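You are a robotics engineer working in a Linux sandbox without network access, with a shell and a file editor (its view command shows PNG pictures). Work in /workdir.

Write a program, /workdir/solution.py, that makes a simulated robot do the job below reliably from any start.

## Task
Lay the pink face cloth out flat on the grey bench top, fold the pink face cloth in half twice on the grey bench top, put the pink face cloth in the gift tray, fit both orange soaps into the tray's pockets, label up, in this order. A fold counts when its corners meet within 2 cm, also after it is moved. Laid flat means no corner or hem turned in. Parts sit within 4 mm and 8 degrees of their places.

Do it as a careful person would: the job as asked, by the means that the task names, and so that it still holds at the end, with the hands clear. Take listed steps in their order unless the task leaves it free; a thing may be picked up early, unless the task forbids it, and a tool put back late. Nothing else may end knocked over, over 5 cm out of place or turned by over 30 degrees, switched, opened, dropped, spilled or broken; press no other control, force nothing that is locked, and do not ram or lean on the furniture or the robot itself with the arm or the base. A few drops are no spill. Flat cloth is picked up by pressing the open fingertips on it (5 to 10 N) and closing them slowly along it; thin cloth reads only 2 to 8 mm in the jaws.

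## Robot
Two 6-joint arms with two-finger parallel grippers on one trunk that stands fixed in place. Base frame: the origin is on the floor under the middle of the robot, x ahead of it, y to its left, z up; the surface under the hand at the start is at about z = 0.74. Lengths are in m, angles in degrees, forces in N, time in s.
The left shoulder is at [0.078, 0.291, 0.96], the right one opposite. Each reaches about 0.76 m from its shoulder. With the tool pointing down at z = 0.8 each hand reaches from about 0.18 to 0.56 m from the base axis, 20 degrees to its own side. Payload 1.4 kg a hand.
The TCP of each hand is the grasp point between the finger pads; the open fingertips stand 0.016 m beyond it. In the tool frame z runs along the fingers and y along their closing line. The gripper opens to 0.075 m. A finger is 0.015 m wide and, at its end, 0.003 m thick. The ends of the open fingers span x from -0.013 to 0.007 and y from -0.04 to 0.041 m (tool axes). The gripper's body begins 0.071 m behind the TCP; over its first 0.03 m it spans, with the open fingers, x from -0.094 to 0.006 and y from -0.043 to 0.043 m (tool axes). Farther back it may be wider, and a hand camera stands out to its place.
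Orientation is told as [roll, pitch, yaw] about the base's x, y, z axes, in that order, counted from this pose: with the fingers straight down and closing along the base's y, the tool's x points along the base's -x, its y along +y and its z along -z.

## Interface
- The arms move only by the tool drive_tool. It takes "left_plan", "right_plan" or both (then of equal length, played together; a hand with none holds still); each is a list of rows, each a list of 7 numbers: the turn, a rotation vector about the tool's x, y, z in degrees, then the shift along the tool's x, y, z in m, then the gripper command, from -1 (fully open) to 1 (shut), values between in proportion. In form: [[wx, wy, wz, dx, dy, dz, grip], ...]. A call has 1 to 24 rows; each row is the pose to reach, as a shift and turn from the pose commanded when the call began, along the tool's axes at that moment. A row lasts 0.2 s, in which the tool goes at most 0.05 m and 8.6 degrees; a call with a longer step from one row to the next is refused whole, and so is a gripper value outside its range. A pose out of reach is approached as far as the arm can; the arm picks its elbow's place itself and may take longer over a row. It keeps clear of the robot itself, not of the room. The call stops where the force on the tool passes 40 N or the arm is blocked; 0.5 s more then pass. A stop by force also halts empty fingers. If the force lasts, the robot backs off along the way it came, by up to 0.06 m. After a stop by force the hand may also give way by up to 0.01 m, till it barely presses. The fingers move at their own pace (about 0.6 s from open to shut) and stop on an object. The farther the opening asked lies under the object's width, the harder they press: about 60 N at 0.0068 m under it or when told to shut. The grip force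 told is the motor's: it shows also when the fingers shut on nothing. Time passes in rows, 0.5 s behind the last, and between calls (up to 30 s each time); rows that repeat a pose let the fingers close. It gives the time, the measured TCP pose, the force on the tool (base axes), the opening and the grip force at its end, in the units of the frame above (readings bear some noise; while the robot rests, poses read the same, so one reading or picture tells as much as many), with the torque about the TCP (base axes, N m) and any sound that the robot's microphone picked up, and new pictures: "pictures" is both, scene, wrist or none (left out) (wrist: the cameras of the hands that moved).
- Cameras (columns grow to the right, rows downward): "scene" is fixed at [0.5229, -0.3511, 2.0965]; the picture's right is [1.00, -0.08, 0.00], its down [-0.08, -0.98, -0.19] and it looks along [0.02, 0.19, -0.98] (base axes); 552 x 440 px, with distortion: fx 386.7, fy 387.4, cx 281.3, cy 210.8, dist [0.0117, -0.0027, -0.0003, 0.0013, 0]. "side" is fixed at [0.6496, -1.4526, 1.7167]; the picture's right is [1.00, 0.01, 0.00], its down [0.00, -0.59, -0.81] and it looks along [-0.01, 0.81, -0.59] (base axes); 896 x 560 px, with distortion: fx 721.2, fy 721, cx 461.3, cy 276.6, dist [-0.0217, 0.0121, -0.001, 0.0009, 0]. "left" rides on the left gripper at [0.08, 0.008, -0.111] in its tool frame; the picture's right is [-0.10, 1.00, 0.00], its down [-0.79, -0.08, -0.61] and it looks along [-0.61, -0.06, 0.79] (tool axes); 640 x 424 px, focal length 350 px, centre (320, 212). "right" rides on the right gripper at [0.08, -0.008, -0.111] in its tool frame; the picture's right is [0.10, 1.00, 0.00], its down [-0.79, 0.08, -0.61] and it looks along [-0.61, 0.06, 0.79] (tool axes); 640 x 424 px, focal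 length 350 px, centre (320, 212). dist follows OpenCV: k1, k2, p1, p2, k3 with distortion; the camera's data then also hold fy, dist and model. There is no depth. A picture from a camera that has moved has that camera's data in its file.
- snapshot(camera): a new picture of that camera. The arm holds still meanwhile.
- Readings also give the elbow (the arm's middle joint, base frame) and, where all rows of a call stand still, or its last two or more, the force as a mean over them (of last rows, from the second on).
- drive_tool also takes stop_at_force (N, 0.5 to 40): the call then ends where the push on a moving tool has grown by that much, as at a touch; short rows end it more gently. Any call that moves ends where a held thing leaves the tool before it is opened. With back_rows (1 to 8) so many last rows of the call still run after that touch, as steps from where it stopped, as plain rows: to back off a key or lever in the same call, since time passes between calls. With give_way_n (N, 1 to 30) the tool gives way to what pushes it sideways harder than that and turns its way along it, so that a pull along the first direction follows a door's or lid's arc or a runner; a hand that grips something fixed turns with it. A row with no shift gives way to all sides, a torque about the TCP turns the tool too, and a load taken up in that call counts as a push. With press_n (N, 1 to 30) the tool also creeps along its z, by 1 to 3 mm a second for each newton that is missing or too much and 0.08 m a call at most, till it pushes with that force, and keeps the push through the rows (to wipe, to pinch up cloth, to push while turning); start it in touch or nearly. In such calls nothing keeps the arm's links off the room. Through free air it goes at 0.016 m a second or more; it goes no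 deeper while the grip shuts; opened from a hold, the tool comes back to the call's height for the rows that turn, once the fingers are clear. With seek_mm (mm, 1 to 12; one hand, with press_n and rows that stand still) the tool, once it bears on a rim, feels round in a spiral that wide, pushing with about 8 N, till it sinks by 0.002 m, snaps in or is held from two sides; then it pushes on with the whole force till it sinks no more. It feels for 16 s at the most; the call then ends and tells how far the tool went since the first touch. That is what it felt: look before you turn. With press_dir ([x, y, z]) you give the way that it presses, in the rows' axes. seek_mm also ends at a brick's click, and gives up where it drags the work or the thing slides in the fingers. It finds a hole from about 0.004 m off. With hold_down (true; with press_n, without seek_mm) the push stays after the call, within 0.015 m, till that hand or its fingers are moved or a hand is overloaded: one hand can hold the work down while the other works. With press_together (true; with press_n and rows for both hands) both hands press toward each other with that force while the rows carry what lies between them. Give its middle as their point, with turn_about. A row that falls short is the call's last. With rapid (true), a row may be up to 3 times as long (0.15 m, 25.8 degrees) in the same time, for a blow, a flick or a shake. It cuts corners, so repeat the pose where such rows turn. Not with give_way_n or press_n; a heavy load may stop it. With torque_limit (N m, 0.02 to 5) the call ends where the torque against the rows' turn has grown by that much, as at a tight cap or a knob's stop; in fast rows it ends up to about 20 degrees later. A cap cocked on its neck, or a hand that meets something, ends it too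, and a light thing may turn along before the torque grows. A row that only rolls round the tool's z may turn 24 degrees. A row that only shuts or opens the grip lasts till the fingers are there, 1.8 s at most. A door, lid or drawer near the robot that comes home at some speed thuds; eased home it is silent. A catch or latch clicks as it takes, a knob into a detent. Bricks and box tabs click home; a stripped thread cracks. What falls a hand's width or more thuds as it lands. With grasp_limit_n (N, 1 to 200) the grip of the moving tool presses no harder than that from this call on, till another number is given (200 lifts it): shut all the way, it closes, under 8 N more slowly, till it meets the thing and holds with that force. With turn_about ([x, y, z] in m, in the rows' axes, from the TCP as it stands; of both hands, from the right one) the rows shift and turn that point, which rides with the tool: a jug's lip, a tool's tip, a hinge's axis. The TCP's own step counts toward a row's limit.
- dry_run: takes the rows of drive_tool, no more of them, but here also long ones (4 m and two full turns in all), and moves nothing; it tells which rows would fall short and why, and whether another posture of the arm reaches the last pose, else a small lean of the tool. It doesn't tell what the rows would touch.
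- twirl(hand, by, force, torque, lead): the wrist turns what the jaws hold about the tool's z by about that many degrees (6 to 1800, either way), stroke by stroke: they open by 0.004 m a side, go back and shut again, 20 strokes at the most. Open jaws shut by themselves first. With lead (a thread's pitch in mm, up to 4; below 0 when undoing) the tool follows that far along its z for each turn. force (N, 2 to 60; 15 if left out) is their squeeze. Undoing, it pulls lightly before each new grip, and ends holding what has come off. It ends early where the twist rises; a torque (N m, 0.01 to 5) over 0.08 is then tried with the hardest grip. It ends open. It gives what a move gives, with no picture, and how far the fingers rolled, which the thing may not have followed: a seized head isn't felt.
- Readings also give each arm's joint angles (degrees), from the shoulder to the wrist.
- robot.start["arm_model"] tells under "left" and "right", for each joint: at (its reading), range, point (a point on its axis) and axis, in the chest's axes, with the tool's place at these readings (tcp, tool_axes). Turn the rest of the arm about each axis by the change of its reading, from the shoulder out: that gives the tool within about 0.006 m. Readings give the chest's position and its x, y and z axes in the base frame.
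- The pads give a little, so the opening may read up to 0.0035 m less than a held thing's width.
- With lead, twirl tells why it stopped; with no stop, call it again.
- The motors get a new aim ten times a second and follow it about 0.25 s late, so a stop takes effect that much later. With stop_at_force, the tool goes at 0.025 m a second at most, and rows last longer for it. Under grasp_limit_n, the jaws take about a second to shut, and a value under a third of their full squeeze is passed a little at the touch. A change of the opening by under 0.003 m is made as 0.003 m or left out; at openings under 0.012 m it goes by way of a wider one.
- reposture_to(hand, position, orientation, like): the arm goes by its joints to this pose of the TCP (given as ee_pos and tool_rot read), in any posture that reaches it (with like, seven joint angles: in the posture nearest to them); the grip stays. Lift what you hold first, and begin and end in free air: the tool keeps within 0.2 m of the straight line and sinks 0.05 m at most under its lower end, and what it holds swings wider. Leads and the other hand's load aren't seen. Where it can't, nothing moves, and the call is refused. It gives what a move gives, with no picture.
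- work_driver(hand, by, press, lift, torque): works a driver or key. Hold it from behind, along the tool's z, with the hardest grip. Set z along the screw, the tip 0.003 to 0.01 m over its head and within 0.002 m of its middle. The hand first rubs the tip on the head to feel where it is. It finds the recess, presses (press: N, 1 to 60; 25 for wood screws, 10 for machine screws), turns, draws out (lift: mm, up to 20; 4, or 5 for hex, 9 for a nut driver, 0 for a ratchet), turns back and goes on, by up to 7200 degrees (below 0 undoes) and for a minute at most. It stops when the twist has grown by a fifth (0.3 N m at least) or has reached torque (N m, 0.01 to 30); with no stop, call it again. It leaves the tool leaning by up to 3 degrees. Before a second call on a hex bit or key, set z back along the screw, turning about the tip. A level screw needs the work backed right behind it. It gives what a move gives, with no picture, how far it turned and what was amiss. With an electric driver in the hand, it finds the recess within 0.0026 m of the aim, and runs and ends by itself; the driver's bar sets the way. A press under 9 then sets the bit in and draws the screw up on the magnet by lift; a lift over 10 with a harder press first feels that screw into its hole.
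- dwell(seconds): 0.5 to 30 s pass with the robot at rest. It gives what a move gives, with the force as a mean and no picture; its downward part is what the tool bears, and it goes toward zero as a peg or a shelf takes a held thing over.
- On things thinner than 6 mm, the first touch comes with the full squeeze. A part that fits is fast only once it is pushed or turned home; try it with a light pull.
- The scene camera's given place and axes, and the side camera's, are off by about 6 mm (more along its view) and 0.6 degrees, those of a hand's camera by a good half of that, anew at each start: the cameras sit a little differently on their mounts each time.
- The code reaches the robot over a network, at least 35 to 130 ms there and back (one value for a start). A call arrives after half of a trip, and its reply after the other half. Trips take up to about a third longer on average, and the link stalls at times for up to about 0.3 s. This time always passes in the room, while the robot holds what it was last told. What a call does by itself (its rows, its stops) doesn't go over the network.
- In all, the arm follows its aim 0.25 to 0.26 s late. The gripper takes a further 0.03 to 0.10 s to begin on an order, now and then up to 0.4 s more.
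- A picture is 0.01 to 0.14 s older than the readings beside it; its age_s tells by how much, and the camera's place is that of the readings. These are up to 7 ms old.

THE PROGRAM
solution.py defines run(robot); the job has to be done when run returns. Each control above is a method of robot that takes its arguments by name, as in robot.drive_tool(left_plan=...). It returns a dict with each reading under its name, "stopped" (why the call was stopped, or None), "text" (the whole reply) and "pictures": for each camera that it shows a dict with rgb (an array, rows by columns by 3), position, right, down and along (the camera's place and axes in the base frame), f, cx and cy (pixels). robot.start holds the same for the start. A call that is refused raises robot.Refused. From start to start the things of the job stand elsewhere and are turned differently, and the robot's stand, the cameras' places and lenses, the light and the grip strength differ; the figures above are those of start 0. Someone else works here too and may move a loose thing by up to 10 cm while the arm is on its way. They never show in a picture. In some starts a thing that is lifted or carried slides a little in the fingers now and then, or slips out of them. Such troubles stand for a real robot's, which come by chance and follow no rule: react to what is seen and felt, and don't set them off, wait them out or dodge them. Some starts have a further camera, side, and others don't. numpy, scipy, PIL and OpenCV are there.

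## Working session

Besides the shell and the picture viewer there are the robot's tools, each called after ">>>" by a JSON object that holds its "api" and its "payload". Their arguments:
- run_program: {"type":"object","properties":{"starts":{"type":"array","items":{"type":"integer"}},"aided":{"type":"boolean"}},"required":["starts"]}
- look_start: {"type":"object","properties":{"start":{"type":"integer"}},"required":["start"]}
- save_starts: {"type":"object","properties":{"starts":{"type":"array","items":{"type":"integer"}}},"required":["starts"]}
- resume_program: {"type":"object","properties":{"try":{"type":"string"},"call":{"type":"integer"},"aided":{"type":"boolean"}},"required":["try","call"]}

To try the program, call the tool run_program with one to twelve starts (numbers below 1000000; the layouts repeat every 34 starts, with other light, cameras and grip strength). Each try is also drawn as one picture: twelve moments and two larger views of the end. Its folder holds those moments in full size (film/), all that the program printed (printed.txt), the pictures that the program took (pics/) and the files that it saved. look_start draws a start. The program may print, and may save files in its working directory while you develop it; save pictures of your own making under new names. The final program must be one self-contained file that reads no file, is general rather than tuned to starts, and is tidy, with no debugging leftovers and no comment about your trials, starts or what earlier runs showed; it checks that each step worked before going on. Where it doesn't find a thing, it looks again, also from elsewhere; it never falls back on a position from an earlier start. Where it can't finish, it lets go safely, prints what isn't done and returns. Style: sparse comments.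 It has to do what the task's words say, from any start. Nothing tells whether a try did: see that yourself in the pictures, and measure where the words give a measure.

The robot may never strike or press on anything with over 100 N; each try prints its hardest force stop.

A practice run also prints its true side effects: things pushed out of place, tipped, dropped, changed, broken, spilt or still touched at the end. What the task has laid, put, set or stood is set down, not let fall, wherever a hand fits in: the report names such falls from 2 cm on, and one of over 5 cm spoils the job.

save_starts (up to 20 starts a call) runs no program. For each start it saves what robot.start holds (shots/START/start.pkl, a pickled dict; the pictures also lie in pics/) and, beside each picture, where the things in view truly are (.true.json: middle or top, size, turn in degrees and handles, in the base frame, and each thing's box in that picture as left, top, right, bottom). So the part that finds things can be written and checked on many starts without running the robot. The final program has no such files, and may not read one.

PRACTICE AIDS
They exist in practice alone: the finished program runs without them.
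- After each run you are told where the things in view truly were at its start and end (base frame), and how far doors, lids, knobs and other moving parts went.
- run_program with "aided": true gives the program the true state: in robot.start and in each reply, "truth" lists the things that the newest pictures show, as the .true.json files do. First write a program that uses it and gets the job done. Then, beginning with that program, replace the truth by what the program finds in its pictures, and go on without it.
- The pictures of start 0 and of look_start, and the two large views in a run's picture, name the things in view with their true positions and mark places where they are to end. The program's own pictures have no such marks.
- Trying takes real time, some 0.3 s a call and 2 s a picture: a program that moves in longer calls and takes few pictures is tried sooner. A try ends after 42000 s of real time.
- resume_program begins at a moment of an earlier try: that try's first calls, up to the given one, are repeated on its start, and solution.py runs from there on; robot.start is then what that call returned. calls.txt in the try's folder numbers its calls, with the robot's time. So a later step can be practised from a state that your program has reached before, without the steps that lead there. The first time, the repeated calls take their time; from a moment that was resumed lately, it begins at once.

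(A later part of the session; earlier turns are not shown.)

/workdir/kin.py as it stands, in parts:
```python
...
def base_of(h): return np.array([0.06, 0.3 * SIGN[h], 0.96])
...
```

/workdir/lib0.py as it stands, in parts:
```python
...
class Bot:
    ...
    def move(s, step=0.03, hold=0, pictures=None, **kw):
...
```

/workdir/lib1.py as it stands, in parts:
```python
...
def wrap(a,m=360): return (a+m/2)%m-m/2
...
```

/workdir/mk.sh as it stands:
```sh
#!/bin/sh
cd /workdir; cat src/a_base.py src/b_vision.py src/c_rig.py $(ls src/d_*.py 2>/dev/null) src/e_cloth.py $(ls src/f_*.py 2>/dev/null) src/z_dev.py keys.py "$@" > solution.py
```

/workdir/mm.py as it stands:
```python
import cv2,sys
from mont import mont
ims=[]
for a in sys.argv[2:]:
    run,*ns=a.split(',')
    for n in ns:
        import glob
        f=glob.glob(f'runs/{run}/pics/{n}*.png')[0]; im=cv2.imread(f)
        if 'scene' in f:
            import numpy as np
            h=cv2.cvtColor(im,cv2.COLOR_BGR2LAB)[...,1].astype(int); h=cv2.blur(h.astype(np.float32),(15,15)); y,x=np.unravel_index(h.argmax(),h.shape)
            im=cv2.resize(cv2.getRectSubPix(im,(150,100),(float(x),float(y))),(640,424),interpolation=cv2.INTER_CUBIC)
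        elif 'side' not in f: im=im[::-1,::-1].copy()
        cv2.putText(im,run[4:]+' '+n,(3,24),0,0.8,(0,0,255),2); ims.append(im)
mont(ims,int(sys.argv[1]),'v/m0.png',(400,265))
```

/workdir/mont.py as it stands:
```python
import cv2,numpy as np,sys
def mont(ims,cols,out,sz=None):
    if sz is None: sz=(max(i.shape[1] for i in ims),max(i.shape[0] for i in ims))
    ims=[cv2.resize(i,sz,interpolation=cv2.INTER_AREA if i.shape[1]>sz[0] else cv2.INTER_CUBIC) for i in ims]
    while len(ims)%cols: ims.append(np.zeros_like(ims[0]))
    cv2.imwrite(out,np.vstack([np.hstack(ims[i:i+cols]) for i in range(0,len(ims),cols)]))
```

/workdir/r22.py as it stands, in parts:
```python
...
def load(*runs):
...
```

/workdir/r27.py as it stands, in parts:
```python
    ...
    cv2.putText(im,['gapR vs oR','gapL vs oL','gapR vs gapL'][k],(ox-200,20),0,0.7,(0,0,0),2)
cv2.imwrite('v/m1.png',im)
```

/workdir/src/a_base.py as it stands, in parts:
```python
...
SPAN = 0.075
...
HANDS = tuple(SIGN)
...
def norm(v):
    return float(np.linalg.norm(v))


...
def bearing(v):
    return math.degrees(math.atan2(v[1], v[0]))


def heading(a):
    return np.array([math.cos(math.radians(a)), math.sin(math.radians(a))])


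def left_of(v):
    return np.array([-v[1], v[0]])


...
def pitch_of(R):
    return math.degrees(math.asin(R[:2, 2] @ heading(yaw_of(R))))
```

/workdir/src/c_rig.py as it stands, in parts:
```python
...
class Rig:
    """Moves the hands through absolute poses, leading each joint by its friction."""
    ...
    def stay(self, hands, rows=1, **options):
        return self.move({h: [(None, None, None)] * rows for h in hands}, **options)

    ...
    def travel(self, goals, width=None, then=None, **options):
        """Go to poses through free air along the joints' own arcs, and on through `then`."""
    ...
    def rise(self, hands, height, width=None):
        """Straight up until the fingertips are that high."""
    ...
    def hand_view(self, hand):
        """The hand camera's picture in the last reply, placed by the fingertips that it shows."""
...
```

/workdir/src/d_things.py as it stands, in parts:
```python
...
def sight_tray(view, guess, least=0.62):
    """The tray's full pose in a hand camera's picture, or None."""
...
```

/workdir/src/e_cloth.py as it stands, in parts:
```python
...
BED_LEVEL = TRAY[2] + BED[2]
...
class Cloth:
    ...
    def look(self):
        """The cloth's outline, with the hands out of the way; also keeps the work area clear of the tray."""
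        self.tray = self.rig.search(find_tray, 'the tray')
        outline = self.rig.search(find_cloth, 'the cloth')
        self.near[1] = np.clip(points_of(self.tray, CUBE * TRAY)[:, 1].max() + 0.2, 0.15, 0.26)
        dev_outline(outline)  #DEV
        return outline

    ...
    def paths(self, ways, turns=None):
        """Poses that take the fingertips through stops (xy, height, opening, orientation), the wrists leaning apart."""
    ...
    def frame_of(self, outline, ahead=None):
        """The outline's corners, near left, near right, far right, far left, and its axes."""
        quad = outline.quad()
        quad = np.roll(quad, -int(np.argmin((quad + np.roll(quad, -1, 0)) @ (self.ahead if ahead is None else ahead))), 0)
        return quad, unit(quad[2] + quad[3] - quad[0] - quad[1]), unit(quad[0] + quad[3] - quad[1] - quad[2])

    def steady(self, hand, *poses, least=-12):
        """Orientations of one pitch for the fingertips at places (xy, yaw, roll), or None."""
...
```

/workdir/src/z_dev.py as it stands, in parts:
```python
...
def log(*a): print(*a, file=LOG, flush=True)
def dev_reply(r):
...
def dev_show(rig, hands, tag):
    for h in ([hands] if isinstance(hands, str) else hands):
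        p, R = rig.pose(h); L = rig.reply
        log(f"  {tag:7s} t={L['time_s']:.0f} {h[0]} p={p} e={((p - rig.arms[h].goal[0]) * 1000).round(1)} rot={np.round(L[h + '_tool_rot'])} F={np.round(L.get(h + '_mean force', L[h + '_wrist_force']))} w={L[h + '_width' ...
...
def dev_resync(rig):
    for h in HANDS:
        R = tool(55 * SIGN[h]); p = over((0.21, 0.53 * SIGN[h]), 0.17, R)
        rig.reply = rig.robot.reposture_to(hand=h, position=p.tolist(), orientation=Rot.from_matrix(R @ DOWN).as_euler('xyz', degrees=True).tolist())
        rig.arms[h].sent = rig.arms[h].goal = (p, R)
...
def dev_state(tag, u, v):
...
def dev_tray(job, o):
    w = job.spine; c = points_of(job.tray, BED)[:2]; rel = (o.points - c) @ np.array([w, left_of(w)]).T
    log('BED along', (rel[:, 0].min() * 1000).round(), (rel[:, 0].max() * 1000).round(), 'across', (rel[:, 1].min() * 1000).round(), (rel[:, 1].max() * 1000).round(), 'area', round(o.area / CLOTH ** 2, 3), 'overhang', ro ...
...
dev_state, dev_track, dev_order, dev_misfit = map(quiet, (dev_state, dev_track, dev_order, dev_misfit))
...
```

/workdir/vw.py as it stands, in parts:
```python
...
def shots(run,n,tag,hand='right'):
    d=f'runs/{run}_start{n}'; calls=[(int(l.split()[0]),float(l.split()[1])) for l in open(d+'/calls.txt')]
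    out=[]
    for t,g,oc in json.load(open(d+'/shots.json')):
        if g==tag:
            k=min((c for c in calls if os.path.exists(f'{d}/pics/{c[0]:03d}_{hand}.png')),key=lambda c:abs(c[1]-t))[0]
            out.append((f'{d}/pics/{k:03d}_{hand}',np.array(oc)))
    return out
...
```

View /workdir/v/m0.png

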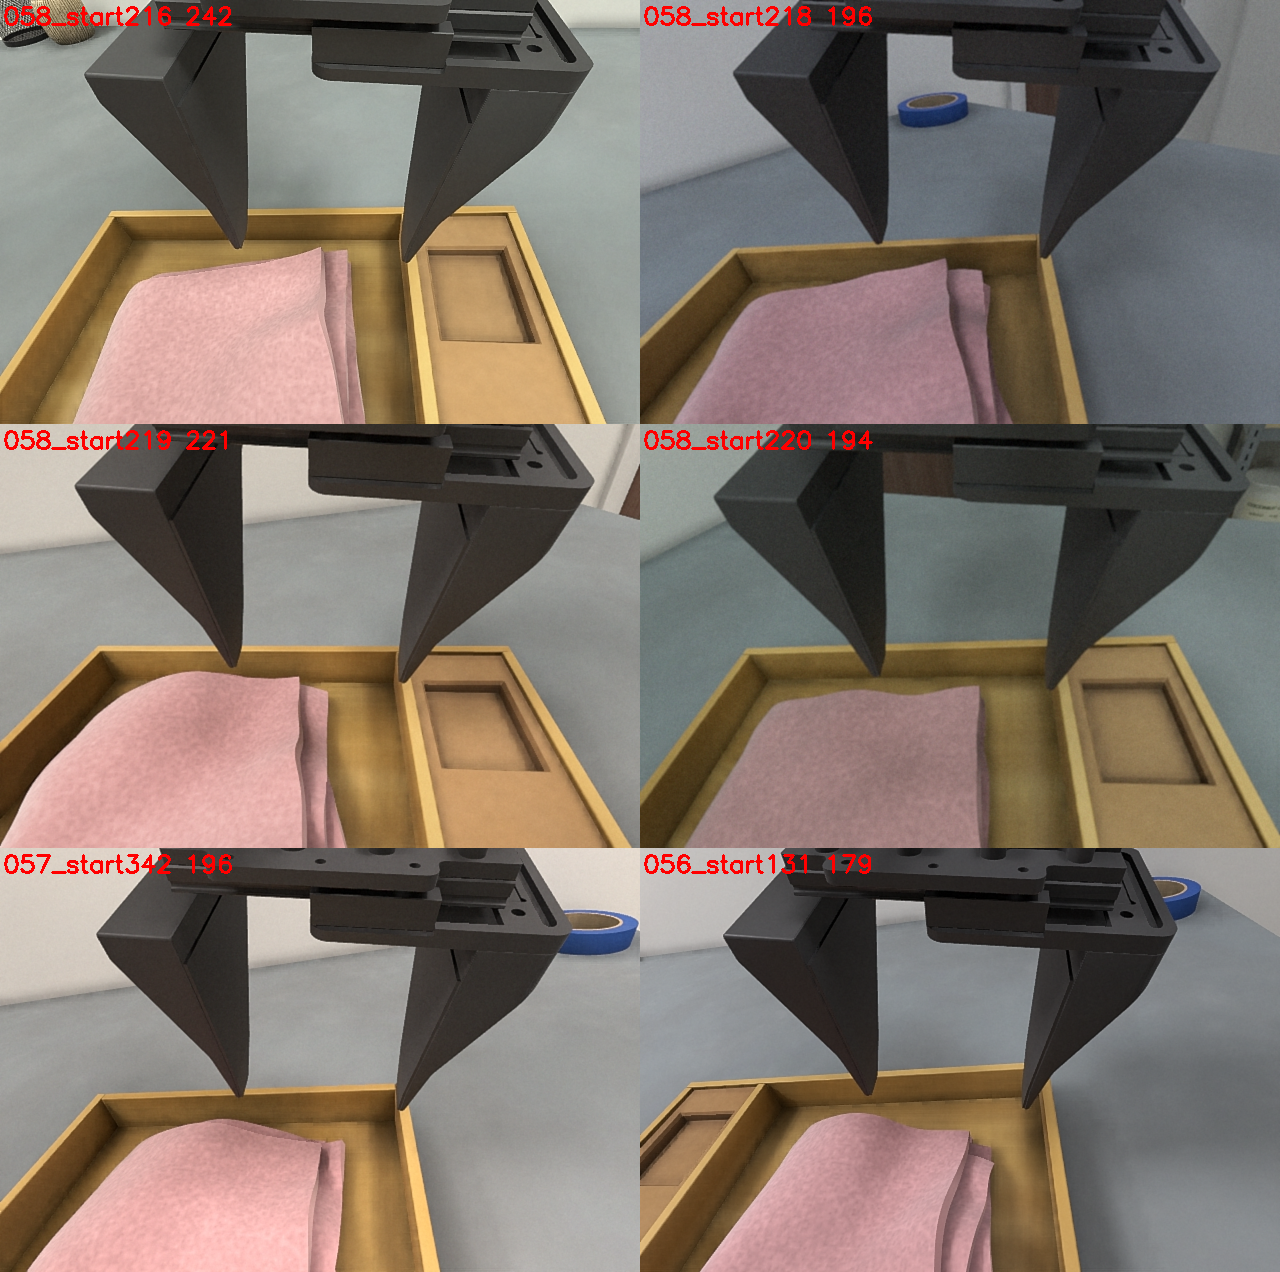

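```bash
cd /workdir; cat src/x39.py; sed -n 165,180p runs/057_start342/calls.txt; grep -A22 '^STOW' runs/057_start342/log.txt | cut -c1-200; cat runs/057_start342/printed.txt | head; ls runs | tail -30
```

```text
def hanging(robot, floor):
    dev_reply(robot.start); VAR['cap'] = 1e9
    rig = Rig(robot); job = Cloth(rig)
    for h in HANDS:
        p, R = rig.pose(h)
        rig.reply = robot.reposture_to(hand=h, position=p.tolist(), orientation=Rot.from_matrix(R @ DOWN).as_euler('xyz', degrees=True).tolist())
        rig.arms[h].sent = rig.arms[h].goal = (p, R)
    rig.arms['right'].width = 0.0012
    job.floor['right'] = floor
    VAR['pairs'] = dict(left=(ORD[2], ORD[3]), right=(ORD[1], ORD[0]))
    return rig, job
def run(robot):
    try:
        rig, job = hanging(robot, 0.0069)
        hand = 'right'; w = heading(180)
        end = Spot(np.array([0.46, 0.03]), None, tool(90, 20), w, 0.008, 0.012)
        def shot(tag):
            rig.stay(HANDS, pictures='wrist'); dev_state(tag, w, left_of(w)); dev_show(rig, hand, tag)
        def down(*stops, **options):
            return job.carry({hand: [(end.at + x * w + y * left_of(w), job.floor[hand] + z, None, end.stop(0, 0, 0.004 * (z > 0.03))[3]) for x, y, z in stops]}, **options)
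        down(DESCENT[0], step=0.025, hold=1)
        rig.travel({'left': leaning('left', (0.46, 0.2), 0.1, tool(-90, 35))}, SPAN)
        down(*DESCENT[1:-2], step=0.012)
        rig.move({'left': [(*leaning('left', (0.465, 0.1), 0.045, tool(-90, 35)), None)]}); shot('d1')
        down(*DESCENT[-2:], step=0.01, hold=1); shot('down')
        for wd in np.linspace(0.014, 0.066, 7):
            xy, z, _, R = end.stop(wd, job.floor[hand] + 0.013)
            job.carry({hand: [(xy, z, wd, R)]}); shot('open')
        rig.rise([hand], 0.06); shot('up')
    except Exception: log('  | EXC',traceback.format_exc()[-600:])
    log('END',NOW[0])
ORD=[3,2,1,0]
165 225.0 s drive_tool
166 225.8 s drive_tool
167 225.8 s dry_run
168 228.2 s drive_tool
169 228.3 s dry_run
170 229.8 s drive_tool
171 230.6 s drive_tool
172 231.4 s drive_tool
173 231.4 s dry_run
174 235.2 s drive_tool
175 235.3 s snapshot
STOW
  plans [(67, 10, 0), (20, 18, 270)]
  tray [ 6.034  5.134 -8.031] {'rough': 1.44, 'tray': [1.0]}
  sight right [-2.  1.] [-1. -1.] 0.97
  sight right [3. 1.] [-3.  0.] 0.96
  touch   t=205 r p=[0.448 0.039 0.768] e=[-2.  -1.7  0.1] rot=[ 15. -17.   0.] F=[-2. -0.  8.] w=0.0716 ff=0.1
  level right -1.1 1.2
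  touch   t=208 r p=[0.451 0.043 0.764] e=[1.4 0.8 3. ] rot=[  6. -18.   3.] F=[4. 2. 9.] w=0.072 ff=0.1
  sight right [-14.   1.] [0. 1.] 0.91
  gauge r in=-1.5 side=-1.7 level=9.0
  LEVEL r layers=4 bench=3.7 step=8.7 trim=-0.2
  pinch   t=212 r p=[0.455 0.064 0.757] e=[ 6.3 -6.4  3.1] rot=[ 41. -13.  -8.] F=[-5. -8. 14.] w=0.0104 ff=46.9
ST held B[-1, 0] C[-11, 8] D[-13, 10] max=17 z [3, 14, 26, 37] A [22, -482] top 42 t=214
  carry   t=216 r p=[0.451 0.097 0.93 ] e=[ 4.5 -3.5 -2.5] rot=[ 41. -14.  -7.] F=[-1. -1. -5.] w=0.0094 ff=41.6
  carry   t=220 r p=[ 0.55  -0.173  0.938] e=[ 1.7 -1.6 -2.9] rot=[ 41. -15. -24.] F=[-11.  -0.  -2.] w=0.0094 ff=41.4
  tray now [ 1.05   0.203 -2.228] {'rough': 0.81, 'tray': (0.81, 0.5756595193573805)}
  carry   t=224 r p=[ 0.6   -0.226  0.804] e=[-0.5  1.4 -1.2] rot=[ 41. -15. -24.] F=[-11.   2.   2.] w=0.0094 ff=40.9
  carry   t=225 r p=[ 0.614 -0.238  0.788] e=[4.1 1.1 3.5] rot=[ 33. -16. -22.] F=[-14.   1.   2.] w=0.009 ff=40.9
ST down B[1, -2] C[-8, 7] D[-8, 8] max=13 z [31, 44, 58, 68] A [-107, -668] top 69 t=226
  carry   t=228 r p=[ 0.606 -0.269  0.782] e=[ 1.7 -2.6  1. ] rot=[  8. -18. -15.] F=[-13.  -1.   1.] w=0.0659 ff=0.1
  carry   t=230 r p=[ 0.606 -0.269  0.826] e=[ 1.3 -3.4 -2.2] rot=[  7. -18. -15.] F=[-3. -1. -4.] w=0.0659 ff=0.1
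LOOK t=235/760 area=0.26 angles=[111, 127, 99, 106] open=0.25 top=0.782 oc=[[0.621, -0.269, 0.762], [0.624, -0.281, 0.759], [0.635, -0.271, 0.748], [0.643, -0.242, 0.748]]
ST stow B[-30, 2] C[-42, 10] D[-31, 16] max=43 z [8, 8, 19, 22] A [-99, -680] top 42 t=235
061_start727
061_start728
061_start730
061_start734
061_start737
061_start741
062_start681
062_start682
062_start684
062_start686
062_start688
062_start690
062_start693
062_start694
062_start696
062_start700
062_start703
062_start707
063_start682
063_start684
063_start686
063_start688
063_start693
063_start694
063_start696
063_start700
063_start703
063_start704
063_start705
063_start707
```

```bash
cd /workdir; cat src/x42.py; cat src/x41.py
```

```text
def turn(self, outline):
    log('TURN')
    hand = 'right'; quad, u, v = self.frame_of(outline, self.spine)
    at, to = quad.mean(0), self.place(0.09, -0.07)
    turns = self.steady(hand, (at, bearing(u), 0), (to, bearing(self.ahead), 0))
    R = {hand: turns[0]}
    if (self.hover(quad, {hand: Spot(at, at, turns[0])}, 0.06, 4, 0.07)
            and self.carry({hand: [(at, 0.012)]}, R, 0.01)
            and self.carry({hand: [(at, 0.009)]}, R, push=5.0, hold=1)):
        p = pitch_of(turns[0])
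        self.carry({hand: [(at + f * (to - at), 0.009, None, tool(bearing(u) + f * wrap(bearing(self.ahead) - bearing(u)), p)) for f in np.arange(1, 19) / 18]}, None, 0.01, push=5.0, hold=1)
        self.spine = self.ahead
def cycle(self, outline, V):
    log('STOW'); log('VARIANT', V)
    rig, hand, bite = self.rig, 'right', V['bite']
    quad, u, v = self.frame_of(outline, self.spine)
    at = quad[1] + V['inset'] * unit(quad[2] - quad[1]) + bite * v
    w = left_of(self.ahead); home = self.place(0.02 + V['inset'], -0.138 + bite); yaw = bearing(v) - 90
    turns = self.steady(hand, (at - 0.025 * v, yaw, 8), (at, yaw, 40), (home + 0.06 * w + 0.075 * self.ahead, 0, 40), (home, 0, 35), (home - 0.025 * w, 0, 10), least=VAR['least'])
    if not turns: return self.slide(quad, self.place(0.08, -0.06))
    R = tool(yaw, pitch_of(turns[0])); log('  plans', [(0, round(pitch_of(R)), 0)])
    spot = Spot(at, quad[1] + 0.02 * u, R, v, V.get('step', 0.012))
    if not self.pinch(quad, {hand: spot}, min(bite + 0.018, 0.074), 4, True, 8.0): return
    rig.stay([hand], pictures='wrist'); dev_state('held', u, v)
    if rig.width(hand) < 0.005:
        log('NOTE thin', rig.width(hand)); return self.unroll({hand: spot}, 0.013, bite + 0.012)
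    end = Spot(home, None, tool(0, pitch_of(R)), w, 0.008, spot.trim)
    def down(*stops, **options):
        return self.carry({hand: [(end.at + x * w - y * left_of(w), self.floor[hand] + z, None, end.stop(0, 0, 0.004 * (z > 0.03))[3]) for x, y, z in stops]}, **options)
    self.carry({hand: [(spot.at + x * v, z) for x, z in ((0.005, 0.045), (0.025, 0.095), (0.03, 0.18))]}, {hand: spot.stop(0, 0)[3]})
    D = [(x, y * V.get('k', 1), z) for x, y, z in DESCENT]
    down(D[0], step=0.025, hold=1)
    down(*D[1:5], step=0.012)
    down(*D[5:], step=0.01, hold=1, pictures='wrist'); dev_state('down', self.ahead, w)
    self.unroll({hand: end}, V.get('level', 0.013), min(bite + 0.012, 0.074), draw=V.get('draw', 0.0))
    rig.stay([hand], pictures='wrist')
    self.spine = self.ahead
real_run=run
def run(robot):
    dev_reply(robot.start); VAR['cap']=CAP
    key=int(abs(robot.start['pictures']['scene']['position'][0])*1e4)
    VAR['least']=(6,12,16)[key//7%3]
    Soaps.fill=lambda self:None
    def put_in(self, outline):
        if not outline.is_folded(0.5,0.5): return outline
        VAR['cap']=1e9
        outline = self.attempt(turn, self, outline)
        _, u, v = self.frame_of(outline, self.spine); log('  turned', round(bearing(u)), outline.centre)
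        dev_state('fold2', u, v)
        for i in range(N):
            if not 0.2 < outline.area / CLOTH ** 2 < 0.34 or NOW[0] > 400: break
            k=(i+key)%len(VARIANTS)
            outline = self.attempt(cycle, self, outline, dict(VARIANTS[k],k0=k))
            _, u, v = self.frame_of(outline, self.spine)
            dev_state('stow', u, v); log('BED area', round(outline.area / CLOTH ** 2, 3), round(bearing(u)), outline.centre)
        raise TimeoutError
    Cloth.put_in=put_in
    try: real_run(robot)
    except TimeoutError: pass
    except Exception: log('  | EXC',traceback.format_exc()[-600:])
    log('END',NOW[0])
CAP=240; N=5
VARIANTS=[dict(inset=0.03,bite=0.05), dict(inset=0.04,bite=0.05,k=0.8), dict(inset=0.034,bite=0.042,k=0.9)]
def tamp(self):
    rig, hand = self.rig, 'right'
    end, tray = VAR.pop('landed'); w = end.inward; l = left_of(w); c = points_of(tray, BED)[:2]
    dev_state('open', w, l)
    y = (end.at - c) @ l
    log('  landed', ((end.at - c) @ w * 1000).round(), (y * 1000).round())
    def at(x, y): return c + x * w + y * l
    R = turn_of(-math.radians(6) * np.r_[l, 0]) @ end.R
    z0 = self.floor[hand] + BED_LEVEL
    def go(*stops, **o): return self.carry({hand: [(at(x, y), z, 0.0, R) for x, y, z in stops]}, None, o.pop('step', 0.008), **o) if 0 else rig.move(self.paths({hand: [(at(x, y), z, 0.0, R) for x, y, z in stops]}), step=o.pop('step', 0.008), **o)
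    x0 = -HALF_BED + 0.017
    go((x0, y, z0 + 0.055), step=0.015, hold=1); rig.settle([hand], 0.002, 2)
    go((x0, y, z0 + 0.008)); go((x0, y, z0 + 0.001), push=3.0, hold=2, pictures='wrist'); dev_show(rig, [hand], 'bed')
    p, Q = rig.pose(hand); z = tips(p, Q)[2] - BENCH - self.lift[hand]
    log('  bedz', round(1000 * (z - z0), 1)); dev_state('t0', w, l)
    z = min(z, z0 + 0.004) + 0.001
    for L in (0.134, 0.126, 0.118, 0.11):
        x = HALF_BED - L - 0.003
        go((x, y, z), step=0.006, hold=1); rig.settle([hand], 0.002, 1); rig.stay([hand], pictures='wrist'); dev_show(rig, [hand], 'tamp'); dev_state(f'in{L*1000:.0f}', w, l)
        go((x - 0.025, y, z + 0.001), step=0.008, hold=2, pictures='wrist'); dev_state(f'out{L*1000:.0f}', w, l)
    go((x - 0.025, y, z + 0.06), step=0.012)
real_run=run
def run(robot):
    dev_reply(robot.start); VAR['cap']=CAP; VAR['phase']=1
    Soaps.fill=lambda self:None
    put=Cloth.put_in; stow=Cloth.stow
    def stow2(self,*a):
        stow(self,*a)
        if 'landed' in VAR: tamp(self)
    Cloth.stow=stow2
    def put_in(self, outline):
        if not outline.is_folded(0.5,0.5): return outline
        VAR['cap']=CAP+80; put(self, outline); raise TimeoutError
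    Cloth.put_in=put_in
    try: real_run(robot)
    except TimeoutError: pass
    except Exception: log('  | EXC',traceback.format_exc()[-600:])
    log('END',NOW[0],dev_misfit())
CAP=240
```

```bash
cd /workdir; cat > mk43.py <<'E'
import json,glob,sys
C=[]
for r in ('057_start342','058_start219','058_start218','058_start220','056_start206','056_start131','062_start693','056_start108','056_start205','056_start110'):
    C.append([s[2] for s in json.load(open(f'runs/{r}/shots.json')) if s[1]=='stow'][0])
open('src/x43d.py','w').write('CASES=np.array('+json.dumps(C)+')\n')
E
python3 mk43.py
cat > src/x43.py <<'E'
def setup(robot):
    dev_reply(robot.start); VAR['cap'] = 1e9
    rig = Rig(robot); job = Cloth(rig); dev_resync(rig)
    for h in HANDS: rig.arms[h].width = SPAN
    o = job.look()
    oc = np.array(TRUTH['pink face cloth']['own_corners'])
    case = min(CASES, key=lambda c: norm(c.mean(0) - oc.mean(0)))
    A, B, C, D = min(itertools.permutations(range(4)), key=lambda p: norm(oc[list(p)] - case))
    VAR['pairs'] = dict(left=(C, D), right=(B, A))
    dirs = [heading(bearing(job.tray[1][:, 0]) + t) for t in (0, 90, 180, 270)]
    job.spine = max(dirs, key=lambda u: (o.centre - oc.mean(0)[:2]) @ (u + left_of(u)))
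    return rig, job, o
def run(robot):
    try:
        rig, job, o = setup(robot); hand = 'right'
        quad, u, v = job.frame_of(o, job.spine); c = quad.mean(0)
        dev_state('start', u, v); dev_tray(job, o)
        def shot(tag):
            rig.stay([hand], pictures='wrist'); dev_state(tag, u, v); dev_show(rig, hand, tag)
        az = bearing(c - base_of(hand)[:2])
        yaws = sorted((bearing(u) + t for t in (0, 90, 180, 270)), key=lambda y: abs(wrap(y - az)))
        for yaw in yaws:
            turns = job.steady(hand, (c + 0.05 * u, yaw, 0), (c - 0.05 * u, yaw, 0), least=-4)
            if turns: break
        R = turns[0]; log('yaw', round(wrap(yaw - bearing(u))), 'pitch', round(pitch_of(R)))
        rig.travel({hand: job.paths({hand: [(c, 0.13)]}, {hand: R})[hand][0][:2]}, 0.04, hold=1, pictures='wrist')
        seen = sight_tray(rig.hand_view(hand), job.tray, 0.7)
        if seen is not None: job.shift[hand] = (seen[0] - job.tray[0])[:2]
        log('shift', job.shift[hand])
        def go(*stops, w=0.04, step=0.01, **o):
            return rig.move(job.paths({hand: [(c + x * u + y * v, BED_LEVEL + z, w, R) for x, y, z in stops]}), step=step, **o)
        def pat(x, y, w=0.0, z=0.012, push=4.0):
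            go((x, y, 0.05), w=w, step=0.02); go((x, y, z), w=w, push=push, hold=1); go((x, y, 0.05), w=w, step=0.015); shot(f'pat{x*1000:.0f},{y*1000:.0f}')
        def slide(x, y, moves, w=0.04, z=0.012, push=4.0):
            go((x, y, 0.05), w=w, step=0.02); go((x, y, z), w=w, push=push, hold=1); shot('pressed')
            for dx, dy in moves:
                go((x + dx, y + dy, z), w=w, push=push, hold=1, step=0.008); shot(f'slid{dx*1000:.0f},{dy*1000:.0f}')
            go((x + dx, y + dy, 0.05), w=w, step=0.015); shot('up')
        ACTIONS(locals())
        rig.rise([hand], 0.08); rig.stay([hand], pictures='wrist')
        o = job.look(); dev_state('end', u, v); dev_tray(job, o)
    except Exception: log('  | EXC',traceback.format_exc()[-600:])
    log('END',NOW[0])
def ACTIONS(L):
    L['slide'](0.04, 0.0, [(0.015, 0), (-0.015, 0), (0.015, 0), (0, 0)], w=0.02)
    for x in (0.02, 0.0, -0.02): L['pat'](x, -0.04)
E
./mk.sh src/x43d.py src/x43.py; python3 -c "import solution"; grep BED runs/057_start342/log.txt runs/058_start219/log.txt;  grep -n "snapshot" runs/058_start219/calls.txt | tail -6
```

```text
runs/057_start342/log.txt:BED along -64.0 77.0 across -77.0 71.0 area 0.256 overhang -0.02 tray [ 0.536 -0.2  ]
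runs/058_start219/log.txt:BED along -73.0 75.0 across -85.0 71.0 area 0.248 overhang -0.014 tray [ 0.429 -0.145]
59:59 101.9 s snapshot
107:107 158.8 s snapshot
158:158 211.5 s snapshot
183:183 247.5 s snapshot
198:198 264.8 s snapshot
235:235 325.1 s snapshot
```

>>> {"api": "resume_program", "payload": {"try": "057_start342", "call": 174, "aided": true}}

```text
start 342: the program ran to its end; ended at 277 s after 36 calls; force stops 0; side effects: none; picture: runs/064_start342/film.png
truly, at the start (base frame, m): pink face cloth middle [0.692, 0.328, 0.758], its own corners [[0.685, 0.354, 0.743], [0.561, 0.329, 0.745], [0.607, 0.318, 0.764], [0.762, 0.249, 0.743]], 36% lying open; grey bench top top [0.595, -0.13, 0.74], turned -90.0 degrees; gift tray top [0.57, -0.204, 0.745], turned 169.0 degrees; wooden gift tray middle [0.54, -0.198, 0.756], turned 169.0 degrees; lemongrass guest soap middle [0.282, -0.235, 0.754], turned -97.0 degrees; lemongrass guest soap middle [0.273, -0.313, 0.754], turned -97.0 degrees; white soap tray middle [0.277, -0.274, 0.744], turned -97.0 degrees
truly, at the end (base frame, m): pink face cloth middle [0.575, -0.201, 0.76], its own corners [[0.623, -0.266, 0.763], [0.622, -0.282, 0.759], [0.635, -0.271, 0.748], [0.644, -0.241, 0.748]], 26% lying open; grey bench top top [0.595, -0.13, 0.74], turned -90.0 degrees; gift tray top [0.57, -0.204, 0.745], turned 169.0 degrees; wooden gift tray middle [0.54, -0.198, 0.756], turned 169.0 degrees; lemongrass guest soap middle [0.282, -0.235, 0.754], turned -97.0 degrees; lemongrass guest soap middle [0.273, -0.313, 0.754], turned -97.0 degrees; white soap tray middle [0.277, -0.274, 0.744], turned -97.0 degrees
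```

```bash
cd /workdir; cut -c1-170 runs/064_start342/log.txt; ls runs/064_start342/pics | grep png
```

```text
LOOK t=235/588 area=0.26 angles=[109, 129, 101, 103] open=0.25 top=0.782 oc=[[0.621, -0.269, 0.762], [0.624, -0.281, 0.759], [0.635, -0.271, 0.748], [0.643, -0.242, 0.748
ST start B[-30, 1] C[-41, 9] D[-29, 15] max=43 z [8, 8, 19, 22] A [-175, -682] top 42 t=235
BED along -64.0 76.0 across -77.0 69.0 area 0.256 overhang -0.02 tray [ 0.536 -0.2  ]
yaw -90 pitch 18
shift [0.006 0.003]
ST pressed B[-29, -2] C[-41, 7] D[-28, 13] max=43 z [8, 8, 19, 26] A [-172, -679] top 48 t=246
  pressed t=246 r p=[ 0.566 -0.162  0.774] e=[-10.7  -4.8   2. ] rot=[ -1. -16.  -6.] F=[4. 1. 6.] w=0.0194 ff=0.1
ST slid15,0 B[-29, -1] C[-41, 7] D[-28, 14] max=43 z [8, 8, 19, 25] A [-171, -680] top 47 t=247
  slid15,0 t=247 r p=[ 0.567 -0.159  0.776] e=[-11.  -16.3   3.8] rot=[ -3. -16.  -5.] F=[-12.  -6.   4.] w=0.0198 ff=0.5
ST slid-15,0 B[-29, -1] C[-41, 7] D[-29, 14] max=43 z [8, 8, 19, 26] A [-171, -680] top 46 t=250
  slid-15,0 t=250 r p=[ 0.568 -0.165  0.777] e=[-6.2  7.   4.9] rot=[  1. -17.  -5.] F=[8. 4. 2.] w=0.0198 ff=0.0
ST slid15,0 B[-29, -2] C[-41, 7] D[-28, 14] max=43 z [8, 8, 19, 26] A [-171, -680] top 45 t=252
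  slid15,0 t=252 r p=[ 0.57  -0.156  0.777] e=[ -8.2 -13.7   4.9] rot=[ -3. -16.  -6.] F=[-15.  -6.   2.] w=0.0198 ff=0.5
ST slid0,0 B[-29, -2] C[-41, 7] D[-28, 14] max=43 z [8, 8, 19, 27] A [-171, -680] top 45 t=254
  slid0,0 t=254 r p=[ 0.573 -0.159  0.776] e=[-3.6 -1.8  4.1] rot=[ -1. -18.  -5.] F=[8. 3. 1.] w=0.0198 ff=0.0
ST up B[-29, -1] C[-42, 9] D[-29, 15] max=44 z [8, 8, 19, 24] A [-171, -681] top 42 t=256
  up      t=256 r p=[ 0.575 -0.158  0.805] e=[-1.6 -0.9 -4.7] rot=[ -1. -17.  -5.] F=[-2. -0. -4.] w=0.0194 ff=0.0
ST pat20,-40 B[-28, 0] C[-42, 11] D[-28, 15] max=45 z [8, 8, 18, 26] A [-173, -681] top 41 t=261
  pat20,-40 t=261 r p=[ 0.61  -0.189  0.805] e=[-2.2 -2.  -5.3] rot=[  1. -21.  -6.] F=[-2.  0. -4.] w=0.0 ff=38.3
ST pat0,-40 B[-28, 1] C[-42, 12] D[-27, 16] max=46 z [8, 8, 18, 25] A [-174, -683] top 41 t=265
  pat0,-40 t=265 r p=[ 0.606 -0.209  0.805] e=[-4. -2. -5.] rot=[  1. -21.  -6.] F=[14.  3. -1.] w=0.0 ff=39.2
ST pat-20,-40 B[-31, 2] C[-43, 12] D[-27, 15] max=47 z [8, 8, 19, 23] A [-174, -683] top 38 t=270
  pat-20,-40 t=270 r p=[ 0.607 -0.229  0.804] e=[-1.6 -1.9 -5.5] rot=[  0. -19.  -6.] F=[-1.  0. -4.] w=0.0 ff=38.2
LOOK t=277/714 area=0.26 angles=[111, 126, 102, 107] open=0.26 top=0.778 oc=[[0.623, -0.266, 0.763], [0.622, -0.282, 0.759], [0.635, -0.271, 0.748], [0.644, -0.241, 0.748
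ST end B[-31, 2] C[-43, 12] D[-27, 15] max=47 z [8, 8, 19, 23] A [-174, -683] top 38 t=277
BED along -66.0 77.0 across -77.0 72.0 area 0.265 overhang -0.02 tray [ 0.537 -0.2  ]
END 276.6
204_scene.png
206_right.png
209_right.png
211_right.png
213_right.png
216_right.png
218_right.png
220_right.png
224_right.png
229_right.png
233_right.png
235_right.png
239_scene.png
```

```bash
cd /workdir; python3 mm.py 3 064_start342,206,209,211,220,224,229,233,235,239
```

```text
(no output)
```

View /workdir/v/m0.png

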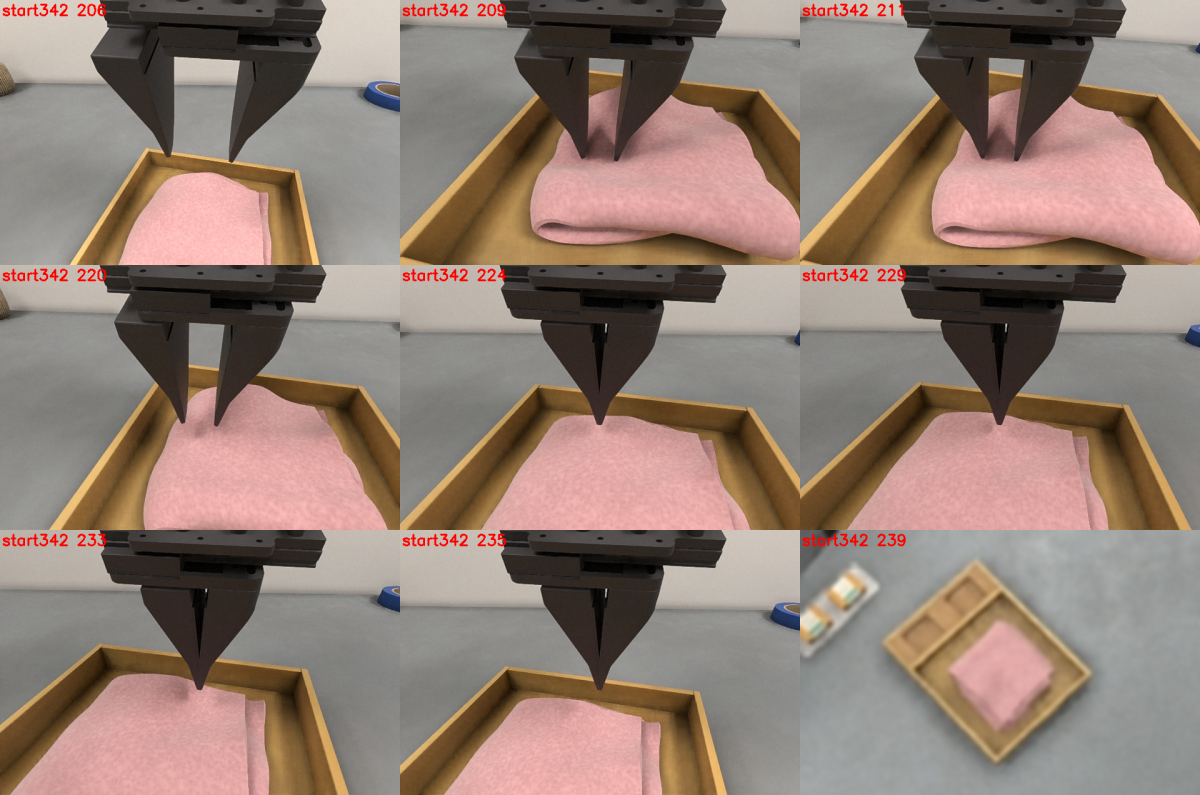

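```bash
cd /workdir; cat > ps.py <<'E'
import re,glob,json,os,numpy as np,cv2
def nums(s): return [float(x) for x in re.findall(r'-?\d+\.?\d*',s)]
def pic(f):
    j=json.load(open(f[:-3]+'json')); j['rgb']=cv2.imread(f)[...,::-1].copy(); return j
def samples(runs):
    out=[]
    for r in runs:
        for d in sorted(glob.glob(f'runs/{r}_start*')):
            L=open(d+'/log.txt').read().split('\n')
            st={}
            for l in L:
                if l.startswith('ST ') and 'max=' in l:
                    t=l.split()[1]
                    if t=='fold2' and 'held' not in st or t not in st: st[t]=nums(l.split(t,1)[1])
            key='open' if 'open' in st else 'stow'
            if key not in st or 'down' not in st: continue
            calls=[l.split() for l in open(d+'/calls.txt')]
            fs=sorted(glob.glob(d+'/pics/*_right.json'))
            out.append(dict(d=d,name=d[5:].replace('_start','_'),st=st,fin=st[key],fs=fs))
    return out
if __name__=='__main__':
    S=samples(['056','057','058','062']); print(len(S)); print(open(S[0]['fs'][5]).read())
E
python3 ps.py
```

```text
46
{"position": [0.3361, -0.0797, 0.8964], "right": [-0.9879, -0.1309, -0.083], "down": [-0.1465, 0.6142, 0.7755], "along": [-0.0505, 0.7782, -0.6259], "f": 349.6, "cx": 320.0, "cy": 212.0, "age_s": 0.039}
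```

```bash
cd /workdir; cat >> ps.py <<'E'
def tray_pics(s):
    """right-hand pictures: sequence around the landing"""
    d=s['d']; scenes=sorted(int(f.split('/')[-1][:3]) for f in glob.glob(d+'/pics/*_scene.png'))
    rs=[(int(f.split('/')[-1][:3]),f[:-4]+'png') for f in s['fs']]
    # the 'tray now' snapshot is the scene picture followed by exactly down/open pictures
    best=None
    for k in scenes:
        before=[r for r in rs if r[0]<k]; after=[r for r in rs if r[0]>k]
        if before and len(after)>=2 and k-before[-1][0]<=7 and 3<=after[0][0]-k<=8 and 3<=after[1][0]-after[0][0]<=7:
            im=cv2.imread(before[-1][1]).astype(int)[:150,200:440]
            if ((im[...,2]-im[...,1])>20).mean()>0.5: return before[-1][1],after[0][1],after[1][1]
    return None
E
python3 - <<'E'
import sys; sys.argv=['x']
from ps import *
from mont import mont
S=samples(['056','057','058','062']); ims=[]
S.sort(key=lambda s:-s['fin'][6])
for s in S:
    t=tray_pics(s)
    if not t: print('none',s['name']); continue
    im=cv2.imread(t[2])[::-1,::-1][190:,40:460].copy(); f=s['fin']
    cv2.putText(im,f"{s['name']} M{f[6]:.0f}",(3,18),0,0.65,(0,0,255),2); cv2.putText(im,' '.join(f'{x:.0f}' for x in f[:6]),(3,40),0,0.65,(255,0,0),2); ims.append(im)
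mont(ims[:24],4,'v/m0.png'); mont(ims[24:],4,'v/m1.png')
E
```

```text
none 062_682
```

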